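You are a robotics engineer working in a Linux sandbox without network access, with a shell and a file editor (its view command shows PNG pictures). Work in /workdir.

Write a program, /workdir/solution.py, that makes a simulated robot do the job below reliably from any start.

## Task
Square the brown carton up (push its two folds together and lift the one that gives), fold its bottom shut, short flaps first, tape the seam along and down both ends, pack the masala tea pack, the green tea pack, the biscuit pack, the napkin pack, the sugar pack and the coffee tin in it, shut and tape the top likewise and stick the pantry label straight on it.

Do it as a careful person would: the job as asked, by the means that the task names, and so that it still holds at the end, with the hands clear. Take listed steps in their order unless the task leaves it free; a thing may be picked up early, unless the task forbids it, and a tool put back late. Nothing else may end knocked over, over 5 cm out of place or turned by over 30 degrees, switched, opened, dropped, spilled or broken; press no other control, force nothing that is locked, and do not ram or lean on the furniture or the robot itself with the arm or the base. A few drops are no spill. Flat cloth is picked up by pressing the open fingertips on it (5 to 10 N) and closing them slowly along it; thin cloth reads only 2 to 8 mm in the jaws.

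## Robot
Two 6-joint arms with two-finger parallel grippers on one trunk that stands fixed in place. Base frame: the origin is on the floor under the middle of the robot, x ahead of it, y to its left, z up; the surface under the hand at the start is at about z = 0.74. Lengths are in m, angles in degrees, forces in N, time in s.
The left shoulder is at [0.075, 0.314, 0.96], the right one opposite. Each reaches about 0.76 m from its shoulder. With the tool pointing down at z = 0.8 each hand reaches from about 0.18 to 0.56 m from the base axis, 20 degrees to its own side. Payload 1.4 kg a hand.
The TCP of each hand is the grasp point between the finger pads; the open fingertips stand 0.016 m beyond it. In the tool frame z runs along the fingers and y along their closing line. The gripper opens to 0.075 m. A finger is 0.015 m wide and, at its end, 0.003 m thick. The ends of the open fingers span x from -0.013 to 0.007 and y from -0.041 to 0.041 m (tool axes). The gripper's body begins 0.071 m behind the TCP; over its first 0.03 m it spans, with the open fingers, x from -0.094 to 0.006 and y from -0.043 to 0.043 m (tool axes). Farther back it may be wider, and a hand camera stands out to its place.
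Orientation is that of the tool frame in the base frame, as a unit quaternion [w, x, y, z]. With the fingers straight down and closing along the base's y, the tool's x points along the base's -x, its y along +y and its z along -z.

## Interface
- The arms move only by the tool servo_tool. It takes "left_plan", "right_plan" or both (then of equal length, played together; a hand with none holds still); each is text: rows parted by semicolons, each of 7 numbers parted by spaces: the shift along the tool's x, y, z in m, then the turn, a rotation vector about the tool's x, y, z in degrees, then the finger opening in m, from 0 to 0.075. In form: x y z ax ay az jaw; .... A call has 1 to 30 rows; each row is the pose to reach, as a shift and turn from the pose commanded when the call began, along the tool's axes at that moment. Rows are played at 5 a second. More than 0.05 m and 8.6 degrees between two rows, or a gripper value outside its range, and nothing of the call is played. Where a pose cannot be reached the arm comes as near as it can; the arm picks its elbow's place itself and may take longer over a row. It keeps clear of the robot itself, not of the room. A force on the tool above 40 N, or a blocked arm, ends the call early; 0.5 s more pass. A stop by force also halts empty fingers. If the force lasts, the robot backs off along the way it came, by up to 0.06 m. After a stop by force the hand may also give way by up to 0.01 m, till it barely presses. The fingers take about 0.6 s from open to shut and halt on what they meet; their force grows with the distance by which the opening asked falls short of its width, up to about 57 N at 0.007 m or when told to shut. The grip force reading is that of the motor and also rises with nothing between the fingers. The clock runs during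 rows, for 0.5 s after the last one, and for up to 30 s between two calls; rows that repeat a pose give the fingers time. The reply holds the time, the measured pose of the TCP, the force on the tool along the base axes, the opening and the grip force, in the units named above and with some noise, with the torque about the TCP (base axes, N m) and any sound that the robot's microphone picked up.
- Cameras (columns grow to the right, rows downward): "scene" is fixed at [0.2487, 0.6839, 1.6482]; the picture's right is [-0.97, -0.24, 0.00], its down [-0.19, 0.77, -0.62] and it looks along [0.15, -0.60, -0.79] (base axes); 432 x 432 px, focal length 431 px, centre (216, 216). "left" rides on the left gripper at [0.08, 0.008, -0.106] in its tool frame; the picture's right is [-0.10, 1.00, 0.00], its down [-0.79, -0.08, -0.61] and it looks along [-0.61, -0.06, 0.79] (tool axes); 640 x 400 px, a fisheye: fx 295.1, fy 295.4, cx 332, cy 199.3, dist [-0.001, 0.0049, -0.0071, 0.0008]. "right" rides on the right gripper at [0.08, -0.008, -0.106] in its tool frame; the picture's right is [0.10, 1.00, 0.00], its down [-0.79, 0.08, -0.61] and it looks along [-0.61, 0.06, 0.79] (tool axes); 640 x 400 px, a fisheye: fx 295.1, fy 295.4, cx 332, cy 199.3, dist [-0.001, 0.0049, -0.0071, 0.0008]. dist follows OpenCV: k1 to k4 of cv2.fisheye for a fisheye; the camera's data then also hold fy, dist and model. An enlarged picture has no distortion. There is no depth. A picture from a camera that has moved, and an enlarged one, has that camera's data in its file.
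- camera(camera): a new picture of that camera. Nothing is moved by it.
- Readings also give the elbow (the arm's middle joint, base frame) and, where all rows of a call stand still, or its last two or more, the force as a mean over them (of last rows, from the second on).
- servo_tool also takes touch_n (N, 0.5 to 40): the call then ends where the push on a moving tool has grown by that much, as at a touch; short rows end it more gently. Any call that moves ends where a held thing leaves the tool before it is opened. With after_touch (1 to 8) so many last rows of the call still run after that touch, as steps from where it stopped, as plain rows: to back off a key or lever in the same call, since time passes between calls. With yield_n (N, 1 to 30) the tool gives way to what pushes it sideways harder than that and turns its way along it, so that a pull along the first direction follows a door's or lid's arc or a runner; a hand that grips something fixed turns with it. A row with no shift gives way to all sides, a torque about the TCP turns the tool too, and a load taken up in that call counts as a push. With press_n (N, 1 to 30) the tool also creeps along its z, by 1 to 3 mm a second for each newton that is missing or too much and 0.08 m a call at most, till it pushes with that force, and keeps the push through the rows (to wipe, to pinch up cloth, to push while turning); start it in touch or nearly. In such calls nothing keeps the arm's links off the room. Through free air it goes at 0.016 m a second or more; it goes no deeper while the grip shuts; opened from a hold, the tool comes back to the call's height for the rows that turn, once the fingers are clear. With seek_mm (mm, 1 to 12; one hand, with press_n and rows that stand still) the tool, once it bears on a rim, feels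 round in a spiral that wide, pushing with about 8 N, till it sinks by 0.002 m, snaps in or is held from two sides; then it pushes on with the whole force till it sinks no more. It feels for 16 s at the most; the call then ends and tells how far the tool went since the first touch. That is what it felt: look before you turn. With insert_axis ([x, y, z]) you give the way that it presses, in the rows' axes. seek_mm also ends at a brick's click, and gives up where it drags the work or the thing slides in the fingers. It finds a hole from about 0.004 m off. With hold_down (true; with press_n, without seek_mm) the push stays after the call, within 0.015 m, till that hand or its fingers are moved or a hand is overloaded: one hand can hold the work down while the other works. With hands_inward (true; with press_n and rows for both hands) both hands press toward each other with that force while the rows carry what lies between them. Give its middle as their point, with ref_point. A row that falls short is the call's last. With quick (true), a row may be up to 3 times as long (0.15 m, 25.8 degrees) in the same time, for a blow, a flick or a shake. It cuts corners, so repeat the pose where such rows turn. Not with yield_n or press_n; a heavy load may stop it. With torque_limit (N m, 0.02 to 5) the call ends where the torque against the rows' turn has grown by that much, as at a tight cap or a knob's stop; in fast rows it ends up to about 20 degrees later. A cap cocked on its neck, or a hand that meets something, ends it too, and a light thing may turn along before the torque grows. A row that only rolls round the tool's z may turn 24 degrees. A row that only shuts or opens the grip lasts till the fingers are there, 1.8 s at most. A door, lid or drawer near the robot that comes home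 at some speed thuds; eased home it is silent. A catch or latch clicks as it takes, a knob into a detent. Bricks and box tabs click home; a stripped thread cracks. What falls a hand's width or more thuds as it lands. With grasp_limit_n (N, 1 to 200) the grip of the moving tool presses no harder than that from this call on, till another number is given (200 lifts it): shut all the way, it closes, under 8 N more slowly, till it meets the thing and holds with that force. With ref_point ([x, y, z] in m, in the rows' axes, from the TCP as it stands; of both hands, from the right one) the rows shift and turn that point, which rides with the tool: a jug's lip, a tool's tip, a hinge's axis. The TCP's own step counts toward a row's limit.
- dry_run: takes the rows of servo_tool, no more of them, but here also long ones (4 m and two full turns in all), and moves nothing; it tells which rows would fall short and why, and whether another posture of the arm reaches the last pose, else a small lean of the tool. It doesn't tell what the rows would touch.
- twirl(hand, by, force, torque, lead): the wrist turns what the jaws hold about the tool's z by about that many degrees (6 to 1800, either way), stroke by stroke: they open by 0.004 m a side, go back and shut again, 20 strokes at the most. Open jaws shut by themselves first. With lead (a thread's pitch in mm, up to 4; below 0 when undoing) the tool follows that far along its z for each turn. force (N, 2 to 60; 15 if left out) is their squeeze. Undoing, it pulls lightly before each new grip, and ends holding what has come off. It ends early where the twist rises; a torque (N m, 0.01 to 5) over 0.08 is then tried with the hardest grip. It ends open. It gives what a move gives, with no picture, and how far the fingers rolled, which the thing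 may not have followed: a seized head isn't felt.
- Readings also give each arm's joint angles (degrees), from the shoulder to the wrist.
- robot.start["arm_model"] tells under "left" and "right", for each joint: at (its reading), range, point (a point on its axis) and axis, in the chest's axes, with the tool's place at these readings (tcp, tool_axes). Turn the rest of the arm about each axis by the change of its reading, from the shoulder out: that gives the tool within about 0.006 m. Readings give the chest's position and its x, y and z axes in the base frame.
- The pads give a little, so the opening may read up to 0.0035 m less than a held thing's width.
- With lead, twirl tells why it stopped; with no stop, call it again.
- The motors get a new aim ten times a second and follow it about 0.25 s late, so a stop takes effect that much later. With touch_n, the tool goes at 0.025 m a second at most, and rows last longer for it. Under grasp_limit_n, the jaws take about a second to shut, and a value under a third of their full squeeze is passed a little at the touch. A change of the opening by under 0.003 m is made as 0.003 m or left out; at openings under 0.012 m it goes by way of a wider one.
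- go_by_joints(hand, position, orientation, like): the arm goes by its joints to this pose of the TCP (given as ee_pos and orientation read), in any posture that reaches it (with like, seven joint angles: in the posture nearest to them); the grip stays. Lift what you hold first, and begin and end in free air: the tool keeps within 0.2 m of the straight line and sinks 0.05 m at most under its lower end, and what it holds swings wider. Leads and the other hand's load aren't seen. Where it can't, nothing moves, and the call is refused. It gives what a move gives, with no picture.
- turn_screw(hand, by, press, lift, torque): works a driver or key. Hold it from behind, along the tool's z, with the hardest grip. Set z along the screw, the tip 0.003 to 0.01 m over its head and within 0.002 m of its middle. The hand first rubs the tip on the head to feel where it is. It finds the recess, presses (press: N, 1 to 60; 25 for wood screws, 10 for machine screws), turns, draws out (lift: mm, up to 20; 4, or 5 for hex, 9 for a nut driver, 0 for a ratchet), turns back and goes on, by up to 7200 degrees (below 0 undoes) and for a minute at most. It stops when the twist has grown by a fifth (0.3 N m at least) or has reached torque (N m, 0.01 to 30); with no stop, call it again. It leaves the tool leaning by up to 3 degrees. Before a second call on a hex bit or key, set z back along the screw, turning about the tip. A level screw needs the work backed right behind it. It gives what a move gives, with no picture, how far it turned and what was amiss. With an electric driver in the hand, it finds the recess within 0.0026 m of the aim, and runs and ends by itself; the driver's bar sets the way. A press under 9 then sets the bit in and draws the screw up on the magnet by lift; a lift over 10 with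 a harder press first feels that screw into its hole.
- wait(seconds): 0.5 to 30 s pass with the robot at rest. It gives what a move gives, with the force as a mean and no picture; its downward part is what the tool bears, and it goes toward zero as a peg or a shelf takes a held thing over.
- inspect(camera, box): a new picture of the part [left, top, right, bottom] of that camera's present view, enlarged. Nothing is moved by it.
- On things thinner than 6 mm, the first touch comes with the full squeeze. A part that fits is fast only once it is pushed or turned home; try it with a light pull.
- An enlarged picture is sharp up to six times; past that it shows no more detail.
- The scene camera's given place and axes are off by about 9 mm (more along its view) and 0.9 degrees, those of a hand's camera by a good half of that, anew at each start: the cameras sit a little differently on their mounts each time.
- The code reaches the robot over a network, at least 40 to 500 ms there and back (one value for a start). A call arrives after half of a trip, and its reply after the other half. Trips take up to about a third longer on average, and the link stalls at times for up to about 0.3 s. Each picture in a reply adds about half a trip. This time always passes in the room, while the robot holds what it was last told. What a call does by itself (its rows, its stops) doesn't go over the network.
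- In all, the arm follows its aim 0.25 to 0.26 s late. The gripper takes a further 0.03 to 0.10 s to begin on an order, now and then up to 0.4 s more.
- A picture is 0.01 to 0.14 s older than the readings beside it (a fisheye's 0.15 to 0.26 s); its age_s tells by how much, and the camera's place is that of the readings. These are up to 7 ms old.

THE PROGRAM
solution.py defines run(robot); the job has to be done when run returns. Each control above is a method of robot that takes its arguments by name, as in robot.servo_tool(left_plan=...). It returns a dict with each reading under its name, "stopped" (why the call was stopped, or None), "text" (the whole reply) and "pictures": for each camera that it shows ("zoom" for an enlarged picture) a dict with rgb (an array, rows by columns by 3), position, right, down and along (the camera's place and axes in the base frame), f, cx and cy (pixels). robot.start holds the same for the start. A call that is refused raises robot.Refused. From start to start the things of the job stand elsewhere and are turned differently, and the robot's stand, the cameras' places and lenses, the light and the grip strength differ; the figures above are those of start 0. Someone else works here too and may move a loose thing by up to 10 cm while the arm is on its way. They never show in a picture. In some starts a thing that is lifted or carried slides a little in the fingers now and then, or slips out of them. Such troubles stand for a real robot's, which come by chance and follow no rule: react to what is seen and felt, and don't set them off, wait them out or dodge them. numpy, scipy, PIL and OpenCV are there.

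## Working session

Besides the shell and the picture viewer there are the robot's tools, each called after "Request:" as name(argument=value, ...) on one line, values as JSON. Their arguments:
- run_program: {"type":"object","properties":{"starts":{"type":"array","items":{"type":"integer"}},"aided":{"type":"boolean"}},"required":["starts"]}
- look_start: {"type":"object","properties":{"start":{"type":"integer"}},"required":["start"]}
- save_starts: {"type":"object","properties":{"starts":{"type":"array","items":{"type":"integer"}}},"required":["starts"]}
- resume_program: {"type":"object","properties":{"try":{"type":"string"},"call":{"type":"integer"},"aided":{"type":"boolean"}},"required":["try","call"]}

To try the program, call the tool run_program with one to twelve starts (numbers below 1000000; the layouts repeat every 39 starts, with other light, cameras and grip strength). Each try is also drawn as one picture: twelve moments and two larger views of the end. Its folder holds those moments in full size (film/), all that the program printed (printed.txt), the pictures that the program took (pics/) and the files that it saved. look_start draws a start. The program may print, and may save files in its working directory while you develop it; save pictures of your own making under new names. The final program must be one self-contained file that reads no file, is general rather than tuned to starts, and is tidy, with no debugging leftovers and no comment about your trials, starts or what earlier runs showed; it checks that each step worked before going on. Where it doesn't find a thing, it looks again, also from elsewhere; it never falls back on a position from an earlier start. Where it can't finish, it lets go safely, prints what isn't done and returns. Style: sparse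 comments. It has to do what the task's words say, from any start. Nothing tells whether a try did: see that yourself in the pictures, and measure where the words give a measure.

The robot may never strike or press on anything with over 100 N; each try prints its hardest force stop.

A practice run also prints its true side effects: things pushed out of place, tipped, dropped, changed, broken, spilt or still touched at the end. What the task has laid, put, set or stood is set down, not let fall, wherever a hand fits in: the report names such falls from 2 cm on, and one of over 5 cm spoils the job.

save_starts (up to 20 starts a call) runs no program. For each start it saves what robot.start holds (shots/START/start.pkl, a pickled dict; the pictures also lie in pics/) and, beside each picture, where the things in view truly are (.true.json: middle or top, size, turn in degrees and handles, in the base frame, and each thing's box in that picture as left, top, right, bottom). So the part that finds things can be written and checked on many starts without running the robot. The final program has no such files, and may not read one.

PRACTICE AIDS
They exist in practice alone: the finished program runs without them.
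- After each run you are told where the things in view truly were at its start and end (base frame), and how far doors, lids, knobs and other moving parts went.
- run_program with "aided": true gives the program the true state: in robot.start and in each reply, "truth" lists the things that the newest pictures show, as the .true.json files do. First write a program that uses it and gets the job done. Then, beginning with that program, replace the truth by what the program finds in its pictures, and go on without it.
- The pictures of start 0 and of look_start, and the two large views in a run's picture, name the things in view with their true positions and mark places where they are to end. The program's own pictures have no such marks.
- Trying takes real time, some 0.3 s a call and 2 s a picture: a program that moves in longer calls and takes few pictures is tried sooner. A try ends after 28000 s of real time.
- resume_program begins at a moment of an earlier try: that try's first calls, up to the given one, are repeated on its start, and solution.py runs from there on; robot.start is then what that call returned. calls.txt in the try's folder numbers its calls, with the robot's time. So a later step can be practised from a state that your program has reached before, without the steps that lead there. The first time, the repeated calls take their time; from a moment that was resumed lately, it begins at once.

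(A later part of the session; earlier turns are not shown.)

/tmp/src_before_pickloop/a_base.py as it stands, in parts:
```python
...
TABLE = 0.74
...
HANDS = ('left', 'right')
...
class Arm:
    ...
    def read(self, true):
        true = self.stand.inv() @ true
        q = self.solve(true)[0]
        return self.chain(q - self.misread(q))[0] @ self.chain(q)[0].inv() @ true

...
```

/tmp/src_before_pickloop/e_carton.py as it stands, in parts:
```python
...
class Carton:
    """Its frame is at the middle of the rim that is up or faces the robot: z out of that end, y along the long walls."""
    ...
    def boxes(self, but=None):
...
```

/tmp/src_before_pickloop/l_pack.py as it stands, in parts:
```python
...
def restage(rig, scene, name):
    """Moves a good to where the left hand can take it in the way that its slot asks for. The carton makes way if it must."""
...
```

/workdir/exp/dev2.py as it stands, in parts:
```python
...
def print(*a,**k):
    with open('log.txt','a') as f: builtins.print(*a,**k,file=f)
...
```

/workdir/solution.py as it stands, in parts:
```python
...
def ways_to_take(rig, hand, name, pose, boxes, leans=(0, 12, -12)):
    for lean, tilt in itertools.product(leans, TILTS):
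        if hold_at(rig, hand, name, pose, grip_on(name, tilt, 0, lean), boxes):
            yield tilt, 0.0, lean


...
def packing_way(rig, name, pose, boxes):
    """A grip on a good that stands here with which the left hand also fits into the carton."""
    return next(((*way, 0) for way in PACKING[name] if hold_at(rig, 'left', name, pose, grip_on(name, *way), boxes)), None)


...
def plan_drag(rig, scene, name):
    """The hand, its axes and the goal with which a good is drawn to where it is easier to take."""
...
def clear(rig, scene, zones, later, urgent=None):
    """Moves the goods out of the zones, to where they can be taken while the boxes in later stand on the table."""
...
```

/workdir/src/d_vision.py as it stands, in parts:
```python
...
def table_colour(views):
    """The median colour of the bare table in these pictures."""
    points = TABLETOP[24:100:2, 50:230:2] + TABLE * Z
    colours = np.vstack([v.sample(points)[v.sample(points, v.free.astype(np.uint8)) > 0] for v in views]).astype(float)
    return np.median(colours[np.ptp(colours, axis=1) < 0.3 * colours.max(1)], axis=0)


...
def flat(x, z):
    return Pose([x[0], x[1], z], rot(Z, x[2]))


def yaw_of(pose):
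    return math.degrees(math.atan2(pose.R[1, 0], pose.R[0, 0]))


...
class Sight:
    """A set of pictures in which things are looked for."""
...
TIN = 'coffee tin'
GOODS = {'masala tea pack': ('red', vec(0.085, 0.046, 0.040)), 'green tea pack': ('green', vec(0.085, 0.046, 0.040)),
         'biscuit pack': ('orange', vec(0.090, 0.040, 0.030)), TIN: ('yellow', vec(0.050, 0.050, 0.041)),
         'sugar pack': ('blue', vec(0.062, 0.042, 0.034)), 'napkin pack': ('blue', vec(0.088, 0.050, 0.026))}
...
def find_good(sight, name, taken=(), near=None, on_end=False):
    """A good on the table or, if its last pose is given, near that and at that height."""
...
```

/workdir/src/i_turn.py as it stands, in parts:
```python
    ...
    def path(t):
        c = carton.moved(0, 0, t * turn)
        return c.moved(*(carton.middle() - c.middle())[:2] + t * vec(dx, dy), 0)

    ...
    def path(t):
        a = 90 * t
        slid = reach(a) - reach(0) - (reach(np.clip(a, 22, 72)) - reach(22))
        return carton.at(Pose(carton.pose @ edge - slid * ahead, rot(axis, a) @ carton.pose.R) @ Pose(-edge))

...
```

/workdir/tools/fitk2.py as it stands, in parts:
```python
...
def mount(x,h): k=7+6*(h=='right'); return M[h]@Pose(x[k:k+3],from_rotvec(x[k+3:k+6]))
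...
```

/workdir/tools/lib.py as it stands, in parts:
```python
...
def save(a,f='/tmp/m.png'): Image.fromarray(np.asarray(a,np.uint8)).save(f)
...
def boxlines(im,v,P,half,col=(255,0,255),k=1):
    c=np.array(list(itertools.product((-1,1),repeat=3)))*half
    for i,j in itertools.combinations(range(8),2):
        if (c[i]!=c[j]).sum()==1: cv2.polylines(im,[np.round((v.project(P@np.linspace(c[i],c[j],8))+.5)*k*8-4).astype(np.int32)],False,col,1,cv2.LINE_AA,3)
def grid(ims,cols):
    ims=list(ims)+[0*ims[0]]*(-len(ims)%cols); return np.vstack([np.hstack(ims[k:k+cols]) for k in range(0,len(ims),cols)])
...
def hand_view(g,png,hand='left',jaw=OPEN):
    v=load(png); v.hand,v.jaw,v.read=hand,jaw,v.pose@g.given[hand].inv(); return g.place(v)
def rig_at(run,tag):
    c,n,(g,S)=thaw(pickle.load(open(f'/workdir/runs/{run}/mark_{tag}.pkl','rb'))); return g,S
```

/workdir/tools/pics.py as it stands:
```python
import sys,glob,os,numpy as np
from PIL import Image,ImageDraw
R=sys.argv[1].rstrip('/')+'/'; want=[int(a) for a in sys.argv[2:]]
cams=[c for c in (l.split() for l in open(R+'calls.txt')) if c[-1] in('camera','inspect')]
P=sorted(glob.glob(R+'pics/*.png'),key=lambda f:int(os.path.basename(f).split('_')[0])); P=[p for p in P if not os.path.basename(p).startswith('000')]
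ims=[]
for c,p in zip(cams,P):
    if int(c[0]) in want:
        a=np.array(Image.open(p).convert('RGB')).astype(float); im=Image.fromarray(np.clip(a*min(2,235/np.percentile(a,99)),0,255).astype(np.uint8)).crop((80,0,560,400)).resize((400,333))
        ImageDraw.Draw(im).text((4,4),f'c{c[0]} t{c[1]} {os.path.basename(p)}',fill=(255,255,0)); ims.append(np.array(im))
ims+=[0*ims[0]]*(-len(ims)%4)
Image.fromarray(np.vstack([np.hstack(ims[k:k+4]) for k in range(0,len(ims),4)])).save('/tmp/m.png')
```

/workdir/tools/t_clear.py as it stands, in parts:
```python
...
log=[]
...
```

View /tmp/m.png

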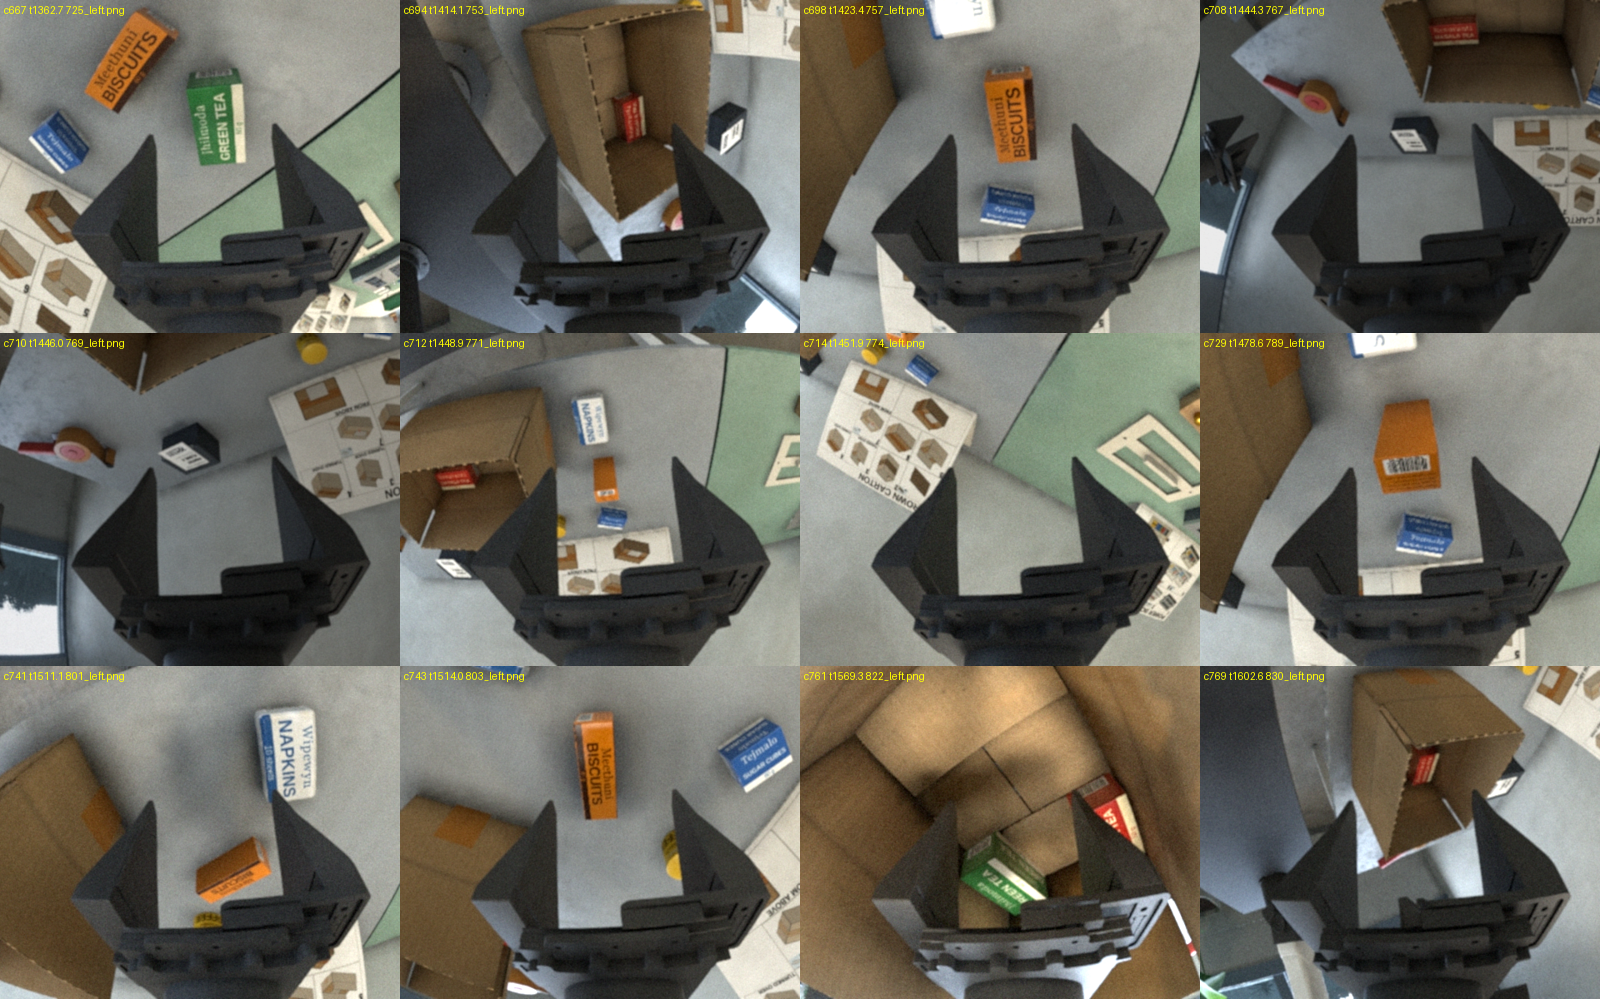

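```bash
cd /workdir; cat tools/t_real.py; cat src/f_scene.py | sed -n 1,110p
```

```text
import sys; sys.path.insert(0,'/workdir/tools')
from t_rand import *
import t_clear
def real(job):
    run,seed=job; rng=np.random.default_rng(seed); log.clear(); t0=time.time()
    try: G,S=rig_at(run,'stock')
    except Exception as e: return f'{run} unreadable',None
    S.__dict__.setdefault('found',None)
    try:
        if seed:
            for n,P in S.goods.items(): S.goods[n]=Pose(P.p+rng.normal(size=3)*(.002,.002,0),rot(Z,rng.normal()*2)@P.R)
            shift(S,rng)
        make_room(g,S); log.append('||'); S.sheet=None; S.carton=Carton(S.stowage.shifted(.103*Z),shut=True)
        lib.pack(g,S)
    except Failed as e: log.append('FAIL '+str(e))
    bad='FAIL' in log[-1]
    return f'{run} {seed} {time.time()-t0:.0f}s '+' '.join(log if len(log)<26 else log[:18]+['...']+log[-7:]).replace(' >','>'),(draw(S) if bad else None)
if __name__=='__main__':
    import multiprocessing as mp
    runs={}
    for f in sorted(glob.glob('/workdir/runs/*/mark_stock.pkl')):
        r=f.split('/')[-2]; runs[int(r.split('start')[1])%39]=r
    seeds=list(map(int,sys.argv[1].split(',')))
    jobs=[(r,s) for r in (sys.argv[2:] or runs.values()) for s in seeds]
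    bad=[]
    with mp.Pool(2) as p:
        for r,i in p.imap(real,jobs):
            print(r,flush=True)
            if i is not None: bad.append(i)
    if bad: save(grid(bad,3),'/tmp/r.png')


def find_placard(points):
    """A box round the leaning board at the back, from the points seen on it."""
    points = points[(points[:, 2] > 0.79) & (points[:, 2] < 1.02) & (points[:, 0] > 0.5) & (points[:, 0] < 1.0) & (np.abs(points[:, 1] - 0.05) < 0.42)]
    if len(points) < 20:
        return []
    terms = np.c_[np.ones(len(points)), points[:, 1:] - (0, TABLE)]
    plane = least_squares(lambda c: (terms @ c - points[:, 0]) / 0.003, (np.median(points[:, 0]) - 0.06, 0, 0.4), loss='cauchy').x
    on = points[np.abs(terms @ plane - points[:, 0]) < 0.008]
    y = np.percentile(on[:, 1], (2, 98)).mean()
    foot = Pose([plane[0] + plane[1] * y, y, TABLE], frame(vec(plane[2], 0, 1), y=vec(plane[1], 1, 0)))
    return [box_of(foot, block((0, -0.225, 0), (0.1, 0.225, 0.3)))]


class Scene:
    """Where the things on the table are."""

    def __init__(self, rig, views, points):
        sight = Sight(rig, views)
        self.fixed, self.goods, self.carton, self.creased = find_placard(points), {}, None, []
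        self.sheet, self.label, self.found, self.sight = None, None, None, sight
        self.gun, self.gun_home, self.holster, self.grip = None, None, None, None
        self.sheet = self.sure('carton', find_sheet(sight))
        self.gun = self.sure('tape gun', find_gun(sight, self.boxes()))
        self.label = self.sure('label', find_label(sight))
        self.fixed.append(box_of(self.label, FEEDER))
        for name in GOODS:
            self.goods[name] = self.sure(name, find_good(sight, name, self.boxes()))
        corners = np.vstack([pose @ (CORNERS * half) for pose, half in self.boxes()[len(self.fixed):]])
        self.low, self.high = corners[:, :2].min(0), corners[:, :2].max(0)
        bare = sight.plan(TABLE, lambda p: p.table)[30:90].mean(0) > 0.5
        self.high[1] = max(y for y, ok in zip(TABLETOP[0, :, 1], bare) if y < self.high[1] + (0.16 if ok else 0.0))
        self.low[0] = max(self.low[0], 0.19, find_edge(sight) + 0.012)

    @staticmethod
    def sure(name, found):
        if found[1] < 0.5:
            raise Failed(f'the {name} was not found')
        return found[0]

    def boxes(self, *but):
        boxes = list(self.fixed) + [(pose, GOODS[name][1] / 2) for name, pose in self.goods.items() if name not in but]
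        if self.sheet is not None and 'carton' not in but:
            boxes.append(box_of(self.sheet, SHEET[0]))
        if self.carton is not None and 'carton' not in but:
            boxes += self.carton.boxes()
        if self.gun is not None and 'gun' not in but:
            boxes += [box_of(self.gun, part) for part in GUN + [GUN_HEAD]]
        if self.label is not None and 'label' not in but:
            boxes.append(box_of(self.label, LABEL))
        return boxes

    def on_sheet(self, point, margin=0.0):
        return self.sheet is not None and gap(np.r_[point[:2], TABLE, 0][None], [(box_of(self.sheet, SHEET[0])[0], vec(0.1355, 0.2115, 1))]) < -margin

    def inland(self, points):
        """How far points lie within the part of the table that is known to bear things."""
        return np.minimum(points[..., :2] - self.low, self.high - points[..., :2]).min(-1)


def heading(arm, point):
    return math.degrees(math.atan2(point[1] - arm.base[1], point[0] - arm.base[0]))


def cramped_first(rig, scene, hands):
    return sorted(hands, key=lambda hand: min(rig.arm[hand].margin(rig.cmd[hand]), 20) + 1000 * min(rig.room(hand, rig.joints(hand), scene.boxes()), 0.03))


def rest(rig, scene, *hands):
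    for hand in cramped_first(rig, scene, hands or HANDS):
        if np.linalg.norm(rig.cmd[hand].p - sided(hand, *SURVEY[-1]).p) > 0.01:
            rig.travel(hand, sided(hand, *SURVEY[-1]), scene.boxes(), jaw=OPEN if rig.load[hand] is None else None)


def meet(rig, scene, goals, jaw=0.0):
    """Both hands go to their poses, the first after the second has made way."""
    first, second = goals
    arm = rig.arm[first]
    if gap_between(arm.balls(arm.solve(goals[first])[0], rig.shape(first, OPEN)), rig.balls[second]) < 0.03:
        rest(rig, scene, second)
    for hand, goal in goals.items():
        rig.travel(hand, goal, scene.boxes(), jaw=jaw)


def vantage(rig, hand, points, boxes, normal=None):
    """A free pose from which the hand's camera has these points in view, and faces their normal if one is given."""
    arm, mount, lens, s = rig.arm[hand], rig.mount[hand], rig.lens[hand], 1 if hand == 'left' else -1
    here, options = arm.solve(rig.cmd[hand])[0], []
    for swerve, tilt, roll, far in itertools.product((0, -15, 15, -30, -45), (25, 40, 55, 70), range(-60, 61, 30), (0.3, 0.36, 0.42, 0.48)):
        aim = leaned(heading(arm, points.mean(0)) + s * swerve, tilt, s * roll)
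        pose = Pose(points.mean(0) - far * aim[:, 2] - aim @ rot(Y, 22) @ mount.p, aim @ rot(Y, 22))
        q, reach = arm.solve(pose)
        if reach > 8:
            seen = lens.sample(lens.pose @ (pose @ mount).inv() @ points[None], lens.free.astype(np.float32)).mean()
            seen += 0 if normal is None else min(-aim[:, 2] @ normal, 0.7)
            options.append((seen - 0.5 * far - abs(swerve) / 300 - np.abs(q - here).max() / 1500, q, pose))
    options.sort(key=lambda o: -o[0])
    return next((pose for _, q, pose in options if rig.room(hand, q, boxes, rig.shape(hand, OPEN)) > 0.03), sided(hand, *SURVEY[1]))


def overview(rig, scene, parts, hands=HANDS):
    """Each hand takes a picture of these shapes from its own side."""
    points = np.vstack(parts)
    for hand in cramped_first(rig, scene, hands):
        rig.travel(hand, vantage(rig, hand, points, scene.boxes()), scene.boxes(), jaw=OPEN)
    return Sight(rig, [rig.look(hand) for hand in hands])


def see_carton(rig, scene, *others, **free):
```

```bash
cd /workdir; cat tools/t_rand.py | head -60; cat tools/t_clear.py | head -50; ls -d runs/*start16 runs/*start55 runs/*start94 runs/*start133 runs/*start406 2>/dev/null; grep -n "def clearance" -A16 src/b_motion.py; grep -n "def margin" -A8 src/*.py
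```

```text
import sys; sys.path.insert(0,'/workdir/tools')
from t_pack import *
def shift(S,rng,zones=()):
    for _ in range(50):
        n=rng.choice(list(S.goods)); P=S.goods[n]; Q=Pose(P.p+rng.uniform(.04,.1)*rot(Z,rng.uniform(0,360))@X,rot(Z,rng.normal()*15)@P.R)
        if S.inland(Q.p)>.0 and gap(np.c_[Q@(CORNERS*GOODS[n][1]/2*(1,1,0)),np.zeros(8)],S.boxes(n))>.005 and gap(np.r_[Q.p,.03][None],S.boxes(n)+list(zones))>0 and not S.on_sheet(Q.p,-.05):
            S.goods[n]=Q; log.append(f'*{n[:3]}{Q.p[:2].round(2).tolist()}'); return
def one(seed):
    rng=np.random.default_rng(seed); s=seed%39; S=fake(s); log.clear(); t0=time.time()
    d=vec(rng.normal()*.008,rng.normal()*.008,0)
    for n,P in S.goods.items(): S.goods[n]=Pose(P.p+d+rng.normal(size=3)*(.002,.002,0),rot(Z,rng.normal()*3)@P.R)
    S.sheet=S.sheet.shifted(d)
    try:
        if seed//39%2: shift(S,rng)
        make_room(g,S); log.append('||'); S.sheet=None; S.carton=Carton(S.stowage.shifted(.103*Z),shut=True)
        if seed//39%2==0: shift(S,rng,[(S.carton.pose,vec(.1,.14,1))])
        lib.pack(g,S)
    except Failed as e: log.append('FAIL '+str(e))
    bad='FAIL' in log[-1]
    return f'{seed} {time.time()-t0:.0f}s '+' '.join(log if len(log)<26 else log[:18]+['...']+log[-7:]).replace(' >','>'),(draw(S) if bad else None)
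if __name__=='__main__':
    import multiprocessing as mp
    a=sys.argv[1:]; seeds=range(int(a[1]),int(a[2])) if a[0]=='r' else list(map(int,a))
    bad=[]
    with mp.Pool(2) as p:
        for r,i in p.imap(one,seeds):
            print(r,flush=True)
            if i is not None: bad.append(i)
    if bad: save(grid(bad,3),'/tmp/r.png')
import sys,time; sys.path.insert(0,'/workdir/tools')
import lib
from lib import *
class Rb: start=S0
g=BaseRig(Rb)
log=[]
def pick(rig,S,n,h,way): log.append(f'{n[:3]}:{h[0]}{way[0]}/{way[2]}'); return True
def put(rig,S,n,h,grip,goal): S.goods[n]=goal
def drag(rig,S,n,h,R,goal): log.append(f'{n[:3]}:DRAG{h[0]}{np.linalg.norm(goal.p-S.goods[n].p):.2f}'); S.goods[n]=goal
def slide_sheet(rig,S,P): log.append(f'[sheet {P.p[:2].round(2)} {yaw_of(P):.0f}]'); S.sheet=P
lib.undisturbed=lambda g,S:True
lib.pick,lib.put,lib.drag,lib.slide_sheet=pick,put,drag,slide_sheet
def fake(s):
    T=truths(s); S=object.__new__(Scene); S.carton=None; S.sheet=carton0(s)
    S.goods={n:Pose(T[n]['centre'],rot(Z,T[n]['yaw'])) for n in GOODS}
    t=T['pantry label']; S.label=Pose(t['centre'],rot(Z,wrap(t['yaw']+90,180)))
    c=S.sheet@SHEET[0]; S.gun=flat((max(.39,S.sheet.p[0]+.03),c[:,1].min()-.08,10),GUN_HEIGHT)
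    px=max(max(p.p[0] for p in S.goods.values())+.06,.63)
    S.fixed=[box_of(Pose([px,.09,TABLE],rot(Y,30)),block((0,-.225,0),(.1,.225,.3))),box_of(S.label,FEEDER)]
    c=np.vstack([P@(CORNERS*h) for P,h in S.boxes()[2:]]); S.low,S.high=c[:,:2].min(0),c[:,:2].max(0); S.low[0]=max(S.low[0],.19); S.high[1]=max(S.high[1]+.03,.40)
    return S
def draw(S):
    im=np.full((300,400,3),255,np.uint8); px=lambda p:np.c_[(0.55-p[:,1])*400,(0.85-p[:,0])*400].astype(np.int32)
    for P,h in S.boxes(): cv2.polylines(im,[cv2.convexHull(px(P@(CORNERS*h)))],True,(0,0,0))
    for P,h in Zs: cv2.polylines(im,[cv2.convexHull(px(P@(CORNERS*h)))],True,(255,0,0))
    cv2.rectangle(im,*map(tuple,px(np.array([S.low,S.high])).tolist()),(0,0,255)); return im
bad=[]; Zs=[]; _c=lib.clear
def cl(g,S,z,*a,**k): Zs[:]=z; return _c(g,S,z,*a,**k)
lib.clear=cl
if __name__=='__main__':
  for s in (map(int,sys.argv[1:]) if sys.argv[1:] else range(39)):
    S=fake(s); log.clear(); t0=time.time()
    try: make_room(g,S)
    except Failed as e: log.append('FAIL '+str(e))
    if 'FAIL' in log[-1]: bad.append(draw(S))
    print(s,f'{time.time()-t0:.0f}s',' '.join(log[:14]),log[-1] if len(log)>14 else '')
  if bad: save(grid(bad,3))
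runs/104_start55
122:    def clearance(self, hand, pose, boxes, jaw=0.0, tips=True):
123-        """The room that the hand has at this pose, or -1 out of reach. Its fingertips may be at the table."""
124-        q, reach = self.arm[hand].solve(pose)
125-        if reach < 4:
126-            return -1.0
127-        balls = self.arm[hand].balls(q, hand_shape(jaw))
128-        return min(gap(balls if tips else balls[18:], boxes), gap(balls[18:], FRAME))
129-
130-    def route(self, hand, a, b, room, margin):
131-        """Joint angles that lead from a to b and keep this margin, or less near the ends. Two trees grow toward each other."""
132-        arm, random = self.arm[hand], np.random.default_rng(0)
133-        ends = [(q, room(q) - 0.003) for q in (a, b)]
134-
135-        def toward(p, q):
136-            t, length, last = 0.0, np.abs(q - p) @ SWEEP + 1e-9, p
137-            while last is not q:
138-                here = q if t >= 1 else p + t * (q - p)
src/a_base.py:159:    def margin(self, *poses):
src/a_base.py-160-        return min(self.solve(p)[1] for p in poses)
src/a_base.py-161-
src/a_base.py-162-    def nearest(self, pose):
src/a_base.py-163-        q, margin = self.solve(pose)
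src/a_base.py-164-        return pose if margin > 2.5 else self.chain(self.within(q, 2.5))[0]
src/a_base.py-165-
src/a_base.py-166-    def chain(self, q):
src/a_base.py-167-        """The tool's pose, the joints' places and their axes."""
```

```bash
cd /workdir; cat tools/t_pack.py | head -30; cat > /tmp/t.py <<'E'
import sys; sys.path.insert(0,'/workdir/tools')
from t_rand import *
G,S=rig_at('104_start55','stock'); S.found=None; S.sheet=None; print(S.low,S.high,S.goods.keys())
from types import SimpleNamespace
S.bench=flat((.40,-.03,0),TABLE); S.stowage=flat((.35,0,0),TABLE)
def G0(x,y,yaw,n): return flat((x,y,yaw),TABLE+GOODS[n][1][2]/2)
for dx,dy,dyaw in ((0,0,0),(.005,-.005,4),(-.008,.006,-4),(0,-.012,0),(-.012,-.012,0)):
  for cy in (0,-.108):
    S.goods={n:G0(x+dx,y+dy,a+dyaw,n) for n,x,y,a in (('biscuit pack',.478,.133,-63),('napkin pack',.346,.209,-1),('sugar pack',.611,.214,65),(TIN,.612,.074,0))}
    S.carton=Carton(flat((.367+dx,cy+dy,0),TABLE+.103),shut=True); n='biscuit pack'; b=S.boxes(n)
    print(dx,dy,cy,'ways',list(ways_to_take(g,'left',n,S.goods[n],b))[:6],'pack',packing_way(g,n,S.goods[n],b),'drag',bool(plan_drag(g,S,n)))
    log.clear()
    try: lib.restage(g,S,n)
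    except Failed as e: log.append(str(e))
    print('   ',log,S.goods[n])
E
timeout 550 python3 /tmp/t.py
```

```text
import sys; sys.path.insert(0,'/workdir/tools')
from t_clear import *
import t_clear
def stow(rig,S,n,grip): log.append('>'); return True
lib.stow=stow; lib.push_aside=lambda *a:True; lib.see_carton=lambda *a,**k:None
def bring(g,S,goal,**k):
    d=(goal.p-S.carton.middle())[:2]
    if np.linalg.norm(d)>.03: log.append("BRING"); S.carton=S.carton.moved(*d,0)
lib.bring=bring
def one(s):
    S=fake(s); log.clear(); t0=time.time()
    try:
        make_room(g,S); log.append('||'); S.sheet=None; S.carton=Carton(S.stowage.shifted(.103*Z),shut=True); lib.pack(g,S)
    except Failed as e: log.append('FAIL '+str(e))
    k=log.index('||') if '||' in log else 0
    return f'{s} {time.time()-t0:.0f}s n={k} '+' '.join(log[k:k+22]).replace(' >','>')+(log[-1] if len(log)>k+22 else ''),(draw(S) if 'FAIL' in log[-1] else None)
if __name__=='__main__':
    import multiprocessing as mp
    with mp.Pool(2) as p: R=p.map(one,list(map(int,sys.argv[1:])) or range(39),1)
    for r,_ in R: print(r)
    bad=[i for _,i in R if i is not None]
    if bad: save(grid(bad,3))
[ 0.257 -0.587] [0.754 0.44 ] dict_keys(['masala tea pack', 'green tea pack', 'biscuit pack', 'coffee tin', 'sugar pack', 'napkin pack'])
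0 0 0 ways [] pack None drag False
    ['BRING', 'bis:l0/0'] [0.51, 0.17, 0.755] x[0.0, 1.0, 0.0] z[0.0, 0.0, 1.0]
0 0 -0.108 ways [(0, 0.0, 0), (10, 0.0, 0), (-10, 0.0, 0), (20, 0.0, 0), (30, 0.0, 0), (40, 0.0, 0)] pack (30, -0.021, 0) drag True
    [] [0.478, 0.133, 0.755] x[0.45, -0.89, 0.0] z[0.0, 0.0, 1.0]
0.005 -0.005 0 ways [] pack None drag False
    ['BRING', 'bis:l0/0'] [0.53, 0.14, 0.755] x[0.0, 1.0, 0.0] z[0.0, 0.0, 1.0]
0.005 -0.005 -0.108 ways [(0, 0.0, 0), (10, 0.0, 0), (20, 0.0, 0), (30, 0.0, 0), (40, 0.0, 0), (0, 0.0, 12)] pack (30, -0.021, 0) drag True
    [] [0.483, 0.128, 0.755] x[0.52, -0.86, 0.0] z[0.0, 0.0, 1.0]
-0.008 0.006 0 ways [] pack None drag False
    ['BRING', 'bis:l0/0'] [0.52, 0.14, 0.755] x[0.0, 1.0, 0.0] z[0.0, 0.0, 1.0]
-0.008 0.006 -0.108 ways [(0, 0.0, 0), (10, 0.0, 0), (-10, 0.0, 0), (20, 0.0, 0), (30, 0.0, 0), (40, 0.0, 0)] pack (30, -0.021, 0) drag True
    [] [0.47, 0.139, 0.755] x[0.39, -0.92, 0.0] z[0.0, 0.0, 1.0]
0 -0.012 0 ways [] pack None drag False
    ['BRING', 'bis:l0/0'] [0.51, 0.16, 0.755] x[0.0, 1.0, 0.0] z[0.0, 0.0, 1.0]
0 -0.012 -0.108 ways [(0, 0.0, 0), (10, 0.0, 0), (20, 0.0, 0), (30, 0.0, 0), (40, 0.0, 0), (10, 0.0, 12)] pack (30, -0.021, 0) drag True
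    [] [0.478, 0.121, 0.755] x[0.45, -0.89, 0.0] z[0.0, 0.0, 1.0]
-0.012 -0.012 0 ways [] pack None drag False
    ['BRING', 'bis:l10/0'] [0.51, 0.14, 0.755] x[0.0, 1.0, 0.0] z[0.0, 0.0, 1.0]
-0.012 -0.012 -0.108 ways [(0, 0.0, 0), (10, 0.0, 0), (-10, 0.0, 0), (20, 0.0, 0), (30, 0.0, 0), (40, 0.0, 0)] pack (30, -0.021, 0) drag True
    [] [0.466, 0.121, 0.755] x[0.45, -0.89, 0.0] z[0.0, 0.0, 1.0]
```

```bash
cd /workdir; cat > /tmp/t.py <<'E'
exec(open('/workdir/tools/lib.py').read())
R='/workdir/runs/125_start445/'
g,S=rig_at('104_start55','stock')
for h in HANDS: g.arm[h].zero=0*g.arm[h].zero; g.mount[h]=g.given[h]
P=lambda n:R+f'pics/{n}_left.png'
vs=[hand_view(g,P(n)) for n in (757,789,801,803)]
g.grey={'left':table_colour(vs)}
n='biscuit pack'; ims=[]; near=flat((.5,.2,0),TABLE+.015)
for v in vs:
    s=Sight(g,[v]); pose,q=find_good(s,n,[],near); up,q2=find_good(s,n,[],None,on_end=True); print(pose,round(yaw_of(pose)),round(q,2),'end',up,round(q2,2))
    im=v.rgb.copy(); boxlines(im,v,pose,GOODS[n][1]/2); boxlines(im,v,up,np.roll(GOODS[n][1],-1)/2,(0,255,0)); ims.append(im[:260,100:540]); near=pose
vs=[hand_view(g,f) for f in sorted(glob.glob(R+'pics/7[67]*_left.png')) if 767<=int(f.split('/')[-1][:3])<=775]
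s=Sight(g,vs); print(len(vs),find_good(s,n,[]),find_good(s,n,[],on_end=True))
save(grid(ims,4))
E
python3 /tmp/t.py; ls runs/125_start445/pics | grep png | sort -n | tail -42 | tr '\n' ' '; grep -n "def look_round" -A16 src/*.py; grep -n "^def bring" -A32 src/*.py
```

```text
[0.476, 0.2364, 0.755] x[1.0, -0.04, 0.0] z[0.0, 0.0, 1.0] -2 0.89 end [0.4376, 0.2411, 0.785] x[-1.0, -0.06, 0.0] z[0.0, 0.0, 1.0] 0.75
[0.4759, 0.2143, 0.755] x[1.0, -0.04, 0.0] z[0.0, 0.0, 1.0] -3 0.74 end [0.4418, 0.2188, 0.785] x[1.0, -0.06, 0.0] z[0.0, 0.0, 1.0] 0.87
[0.4883, 0.1175, 0.755] x[-0.46, 0.89, 0.0] z[0.0, 0.0, 1.0] 118 0.95 end [0.4127, 0.1272, 0.785] x[-0.62, 0.78, 0.0] z[0.0, 0.0, 1.0] 0.79
[0.3673, 0.0229, 0.755] x[0.47, 0.88, 0.0] z[0.0, 0.0, 1.0] 62 0.68 end [0.4793, 0.1489, 0.785] x[-0.57, 0.82, 0.0] z[0.0, 0.0, 1.0] 0.66
4 ([0.5066, 0.2, 0.755] x[1.0, 0.02, 0.0] z[0.0, 0.0, 1.0], np.float32(0.86387885)) ([0.4773, 0.1973, 0.785] x[-0.8, 0.6, 0.0] z[0.0, 0.0, 1.0], np.float32(0.72450113))
653_left.png 654_right.png 665_left.png 666_right.png 674_left.png 675_right.png 678_left.png 693_left.png 721_left.png 722_right.png 725_left.png 753_left.png 754_right.png 757_left.png 767_left.png 769_left.png 771_left.png 774_left.png 776_right.png 778_right.png 780_right.png 782_right.png 785_left.png 786_right.png 789_left.png 797_left.png 798_right.png 801_left.png 803_left.png 807_left.png 808_right.png 817_left.png 818_right.png 822_left.png 830_left.png 831_right.png 837_left.png 838_right.png 846_left.png 847_right.png 856_left.png 857_right.png src/f_scene.py:131:def look_round(rig, scene, postures=(1, 2, 4, 6), hands=HANDS):
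src/f_scene.py-132-    """New pictures of the whole table."""
src/f_scene.py-133-    views = []
src/f_scene.py-134-    rest(rig, scene)
src/f_scene.py-135-    for hand in hands:
src/f_scene.py-136-        for pose in (sided(hand, *SURVEY[k]) for k in postures):
src/f_scene.py-137-            if rig.clearance(hand, pose, scene.boxes(), OPEN) > 0.02:
src/f_scene.py-138-                rig.travel(hand, pose, scene.boxes(), jaw=OPEN)
src/f_scene.py-139-                views.append(rig.look(hand))
src/f_scene.py-140-    return Sight(rig, views)
src/f_scene.py-141-
src/f_scene.py-142-
src/f_scene.py-143-def reaching(rig, hand, point, tilts=(0, 10, 20, 30, 40, 50), roll=0):
src/f_scene.py-144-    """The most upright pose with the TCP at this point that is well within reach."""
src/f_scene.py-145-    poses = [Pose(point, leaned(heading(rig.arm[hand], point), tilt, roll)) for tilt in tilts]
src/f_scene.py-146-    return next((p for p in poses if rig.arm[hand].margin(p, p.shifted(0.06 * Z)) > 8), None)
src/f_scene.py-147-
src/i_turn.py:88:def bring(rig, scene, goal, near=0.015, askew=5, **free):
src/i_turn.py-89-    """Slides the carton till its middle and its yaw are those of the goal; half turns go clockwise."""
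src/i_turn.py-90-    for _ in range(9):
src/i_turn.py-91-        yaw = scene.carton.yaw()
src/i_turn.py-92-        miss, turn = (goal.p - scene.carton.middle())[:2], wrap(yaw_of(goal) - yaw + 60) - 60
src/i_turn.py-93-        if np.linalg.norm(miss) < near and abs(turn) < askew:
src/i_turn.py-94-            return
src/i_turn.py-95-        way = math.copysign(1, turn)
src/i_turn.py-96-        lag = 3 * (abs(turn) > 3)
src/i_turn.py-97-        shove(rig, scene, *miss, way * (lag + min(abs(turn), 57 - (way * yaw + 12) % 45)))
src/i_turn.py-98-        see_carton(rig, scene, **free)
src/i_turn.py-99-    raise Failed('the carton could not be brought into place')
src/i_turn.py-100-
src/i_turn.py-101-
src/i_turn.py-102-def stand_up(rig, scene, goal):
src/i_turn.py-103-    """Pinches the upper flap of the lying carton, swings that end up and sets the carton down. True if the flap was held to the end."""
src/i_turn.py-104-    carton = scene.carton
src/i_turn.py-105-    crease = Pose(carton.hinge('far')[0], rot(Z, carton.yaw()))
src/i_turn.py-106-    foot = crease @ vec(carton.depth, 0, -WIDE)
src/i_turn.py-107-
src/i_turn.py-108-    def raised(a, lift=0.0):
src/i_turn.py-109-        R = crease.R @ rot(Y, a)
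src/i_turn.py-110-        return Pose(foot - R @ vec(carton.depth, 0, -WIDE) + lift * Z, R)
src/i_turn.py-111-
src/i_turn.py-112-    def carried(a, end, lift):
src/i_turn.py-113-        p = raised(a, lift).p
src/i_turn.py-114-        p[:2] = raised(15).p[:2] + (end - raised(15).p[:2]) * max((a - 15) / 75, 0) ** 1.5
src/i_turn.py-115-        return Pose(p, raised(a).R)
src/i_turn.py-116-
src/i_turn.py-117-    def pinch(K, pitch, way, jaw=0.0, back=0.0):
src/i_turn.py-118-        R = K.R @ rot(Y, pitch)
src/i_turn.py-119-        grip = K @ (-FLAP * X) + (0.03 - back) * R[:, 0] + max(jaw / 2 - 0.008, 0) * R[:, 2]
src/i_turn.py-120-        return Pose(grip, frame(R @ rot(Z, way[0]) @ X, y=way[1] * R[:, 2]))
```

View /tmp/m.png

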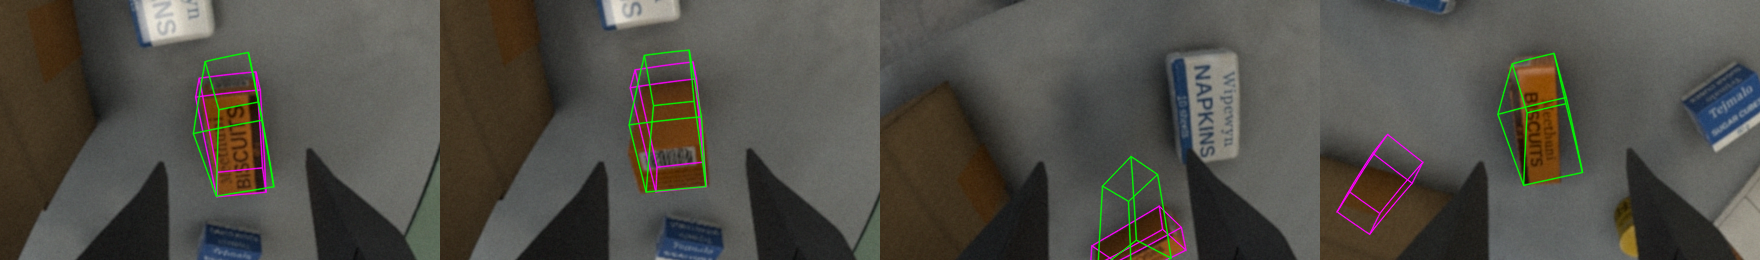

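```bash
cd /workdir
sed -n 1,102p src/e_carton.py | grep -n "def boxes" -A14; grep -n "def outline" -A8 src/e_carton.py; tail -48 runs/125_start447/calls.txt | awk '{printf "%s@%s%s ",$1,$2,($4=="camera"?"C":"")}'; echo; tail -48 runs/125_start446/calls.txt | awk '{printf "%s@%s%s ",$1,$2,($4=="camera"?"C":"")}'; python3 tools/pics.py runs/125_start447 $(grep camera runs/125_start447/calls.txt | tail -8 | awk '{print $1}')
```

```text
51:    def boxes(self, but=None):
52-        boxes, z = [], self.pose.R[:, 2]
53-        for side in SIDES:
54-            middle, out, half = self.hinge(side)
55-            boxes.append((Pose(middle - self.depth / 2 * z, frame(z, x=out)), vec(0.002, half, self.depth / 2)))
56-            up = cosd(self.flaps[side]) * z - sind(self.flaps[side]) * out
57-            if side != but:
58-                boxes.append((Pose(middle + FLAP / 2 * up, frame(up, y=cross(z, out))), vec(0.002, half, FLAP / 2)))
59-        return boxes
60-
61-    def outline(self):
62-        """The convex parts that make up what is seen of it."""
63-        parts, rim, z = [], [], self.pose.R[:, 2]
64-        for side in SIDES:
65-            middle, out, half = self.hinge(side)
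61:    def outline(self):
62-        """The convex parts that make up what is seen of it."""
63-        parts, rim, z = [], [], self.pose.R[:, 2]
64-        for side in SIDES:
65-            middle, out, half = self.hinge(side)
66-            ends = middle + CARD / 2 * out + np.outer((1, -1), cross(z, out)) * half
67-            parts.append(np.vstack([ends, ends + FLAP * (cosd(self.flaps[side]) * z - sind(self.flaps[side]) * out)]))
68-            rim += [ends, ends - self.depth * z]
69-        return parts + [np.vstack(rim)]
940@2068.9C 941@2071.7 942@2071.8C 943@2075.1 944@2075.2C 945@2076.4 946@2077.8 947@2078.6 948@2080.6 949@2083.6 950@2086.2 951@2086.3C 952@2089.4 953@2093.7 954@2097.5 955@2097.6C 956@2098.9 957@2099.7 958@2100.5 959@2101.3 960@2102.9 961@2105.5 962@2109.9 963@2115.7 964@2121.1 965@2124.3 966@2124.4C 967@2128.6 968@2129.8 969@2130.6 970@2134.6 971@2140.4 972@2144.6 973@2149.0 974@2150.6 975@2156.2 976@2161.8 977@2167.2 978@2172.4 979@2177.2 980@2181.8 981@2182.8 982@2184.8 983@2187.9 984@2187.9C 985@2188.1C 986@2192.3 987@2195.5 
966@2118.1 967@2124.4 968@2124.6C 969@2124.7C 970@2127.4 971@2127.5C 972@2131.2 973@2131.2C 974@2132.6 975@2134.0 976@2134.8 977@2135.6 978@2137.6 979@2140.6 980@2143.2 981@2143.3C 982@2146.5 983@2151.4 984@2151.5C 985@2152.8 986@2153.6 987@2155.2 988@2158.0 989@2162.4 990@2168.5 991@2172.6 992@2172.7C 993@2176.4 994@2177.6 995@2178.4 996@2182.4 997@2188.4 998@2192.6 999@2197.1 1000@2198.9 1001@2205.2 1002@2211.4 1003@2217.6 1004@2223.4 1005@2228.9 1006@2233.9 1007@2234.9 1008@2237.7 1009@2240.7 1010@2240.8C 1011@2240.9C 1012@2245.0 1013@2248.0 
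```

View /tmp/m.png

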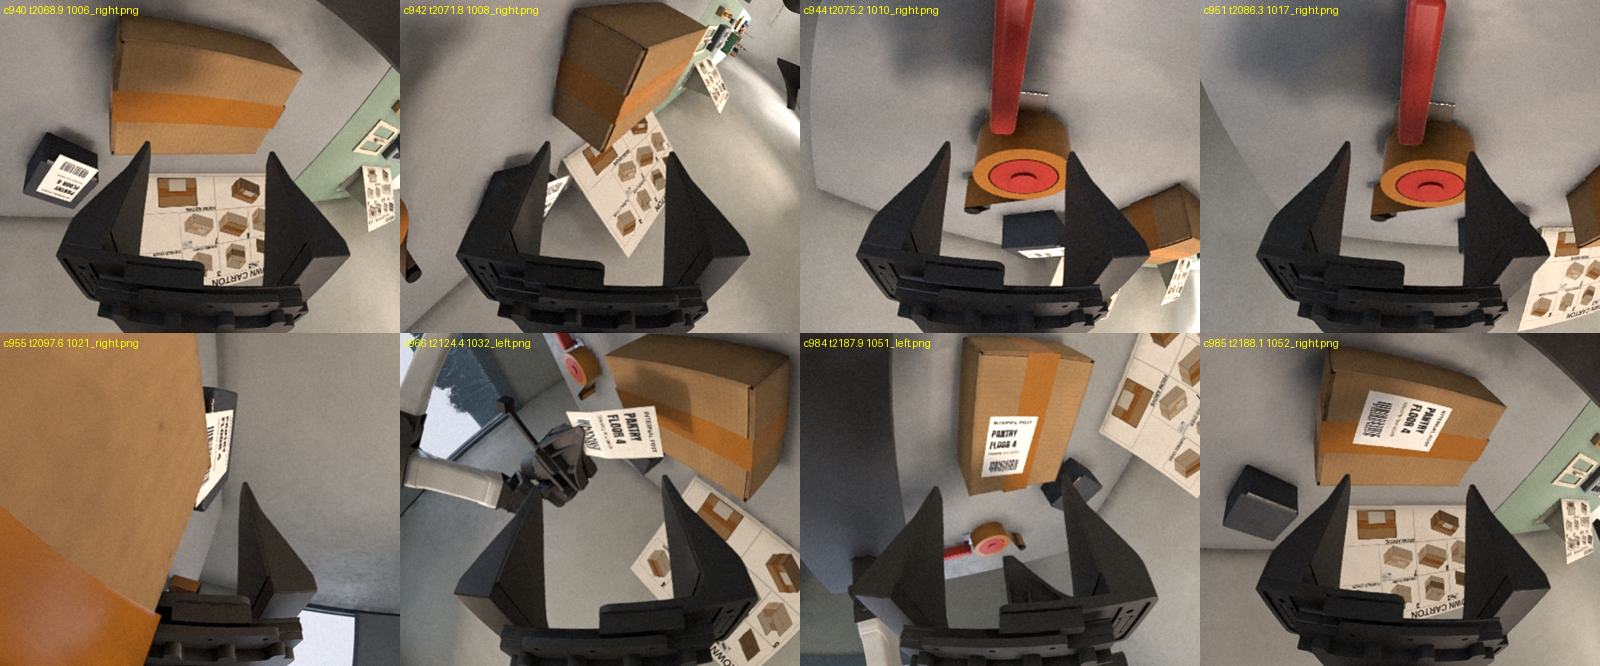

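```bash
cd /workdir; grep -H "label plan" runs/1[012]*/log.txt | sed 's/runs.//; s/.log.txt:label plan//' | awk '{printf "%s; ",$0}'; echo; grep -n "^def ease" -A14 src/*.py; grep -n "bench" src/h_square.py src/f_scene.py src/i_turn.py | head -20; grep -n "^def hand_shape" -A14 src/a_base.py
```

```text
103_start18 -30 (25, 30, 1) -1; 104_start41 0 (25, 0, 1) 1; 104_start41 0 (25, 0, 1) 1; 104_start41 0 (25, 0, 1) 1; 104_start47 0 (25, 0, 1) 1; 104_start50 0 (25, 0, 1) 1; 104_start55 0 (25, 0, 1) 1; 106_start105 0 (25, 0, 1) 1; 106_start106 -10 (25, 15, 1) -1; 106_start112 -2 (18, 0, 1) 1; 106_start98 0 (25, 0, 1) 1; 109_start120 -2 (32, 0, 1) 1; 109_start130 -2 (32, 0, 1) 1; 109_start140 0 (25, 0, 1) 1; 110_start141 0 (25, 0, 1) 1; 110_start152 -3 (25, 15, 1) 1; 120_start224 0 (25, 0, 1) 1; 120_start225 0 (25, 0, 1) 1; 120_start226 0 (25, 0, 1) 1; 120_start231 0 (25, 0, 1) 1; 120_start234 -2 (32, 0, 1) 1; 120_start238 0 (25, 0, 1) 1; 120_start243 -2 (25, 15, 1) -1; 123_start405 -2 (32, 0, 1) 1; 123_start427 0 (25, 0, 1) 1; 123_start429 -1 (25, 0, 1) 1; 123_start430 0 (25, 0, 1) 1; 123_start431 0 (25, 0, 1) 1; 123_start432 -2 (32, 0, 1) 1; 123_start433 0 (25, 0, 1) 1; 123_start434 0 (25, 0, 1) 1; 
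src/i_turn.py:7:def ease(rig, hand, pose, boxes, others=(), shape=hand_shape(0.0)):
src/i_turn.py-8-    """0 for a pose well within reach and clear of everything, less for a tight one."""
src/i_turn.py-9-    q, reach = rig.arm[hand].solve(pose)
src/i_turn.py-10-    if reach < 4:
src/i_turn.py-11-        return -99
src/i_turn.py-12-    balls = rig.arm[hand].balls(q, shape)
src/i_turn.py-13-    room = min([gap(balls[18:], boxes + FRAME)] + [gap_between(balls, b) for b in others])
src/i_turn.py-14-    return min(reach - 15, 0) + 1000 * min(room - 0.018, 0)
src/i_turn.py-15-
src/i_turn.py-16-
src/i_turn.py-17-def plan_tips(rig, hand, side, path, spot, axis, swings):
src/i_turn.py-18-    """The hand's pose along a path of the carton, with its shut fingertips on a spot of a wall.
src/i_turn.py-19-    They grip only with their outer edge, so the closing line lies in the plane of the tool's tilt."""
src/i_turn.py-20-    def at(R, swing, t, away=0.0):
src/i_turn.py-21-        c = path(t)
src/h_square.py:135:    scene.square, scene.bench, scene.stowage = plan_stations(scene)
src/h_square.py:138:             box_of(scene.bench, block((-0.07, -0.155, 0), (0.21, 0.155, 0))), (scene.stowage, vec(0.1, 0.175, 0))]
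src/h_square.py:139:    zones += [(scene.bench @ flat((0, 0, yaw), 0), vec(0.07, 0.16, 0)) for yaw in (0, 45, 90, 135)]
src/i_turn.py:184:        bring(rig, scene, scene.bench, near=0.02, askew=6)
224:def hand_shape(jaw):
225-    """Balls (x, y, z, radius) in the tool frame: fingers, rails, motor and camera."""
226-    fingers = finger_points(jaw)
227-    rails = [(x, y, -0.075, 0.016) for x in (-0.085, -0.06, -0.035, -0.009) for y in (-0.034, 0, 0.034)]
228-    motor = [(-0.044, 0, z, 0.032) for z in (-0.11, -0.14, -0.17, -0.195)]
229-    camera = [(0.02, 0, -0.115, 0.012), (0.05, 0, -0.125, 0.012), (0.085, 0, -0.12, 0.022)]
230-    return np.vstack([np.c_[fingers, np.zeros(len(fingers))], rails, motor, camera])
231-
232-
233-def gap(balls, boxes):
234-    """The least distance from balls to boxes, each given as (pose, half sizes)."""
235-    if not boxes:
236-        return 1.0
237-    p, R, half = (np.array(a) for a in zip(*[(pose.p, pose.R, size) for pose, size in boxes]))
238-    d = np.abs((balls[None, :, :3] - p[:, None]) @ R) - half[:, None]
```

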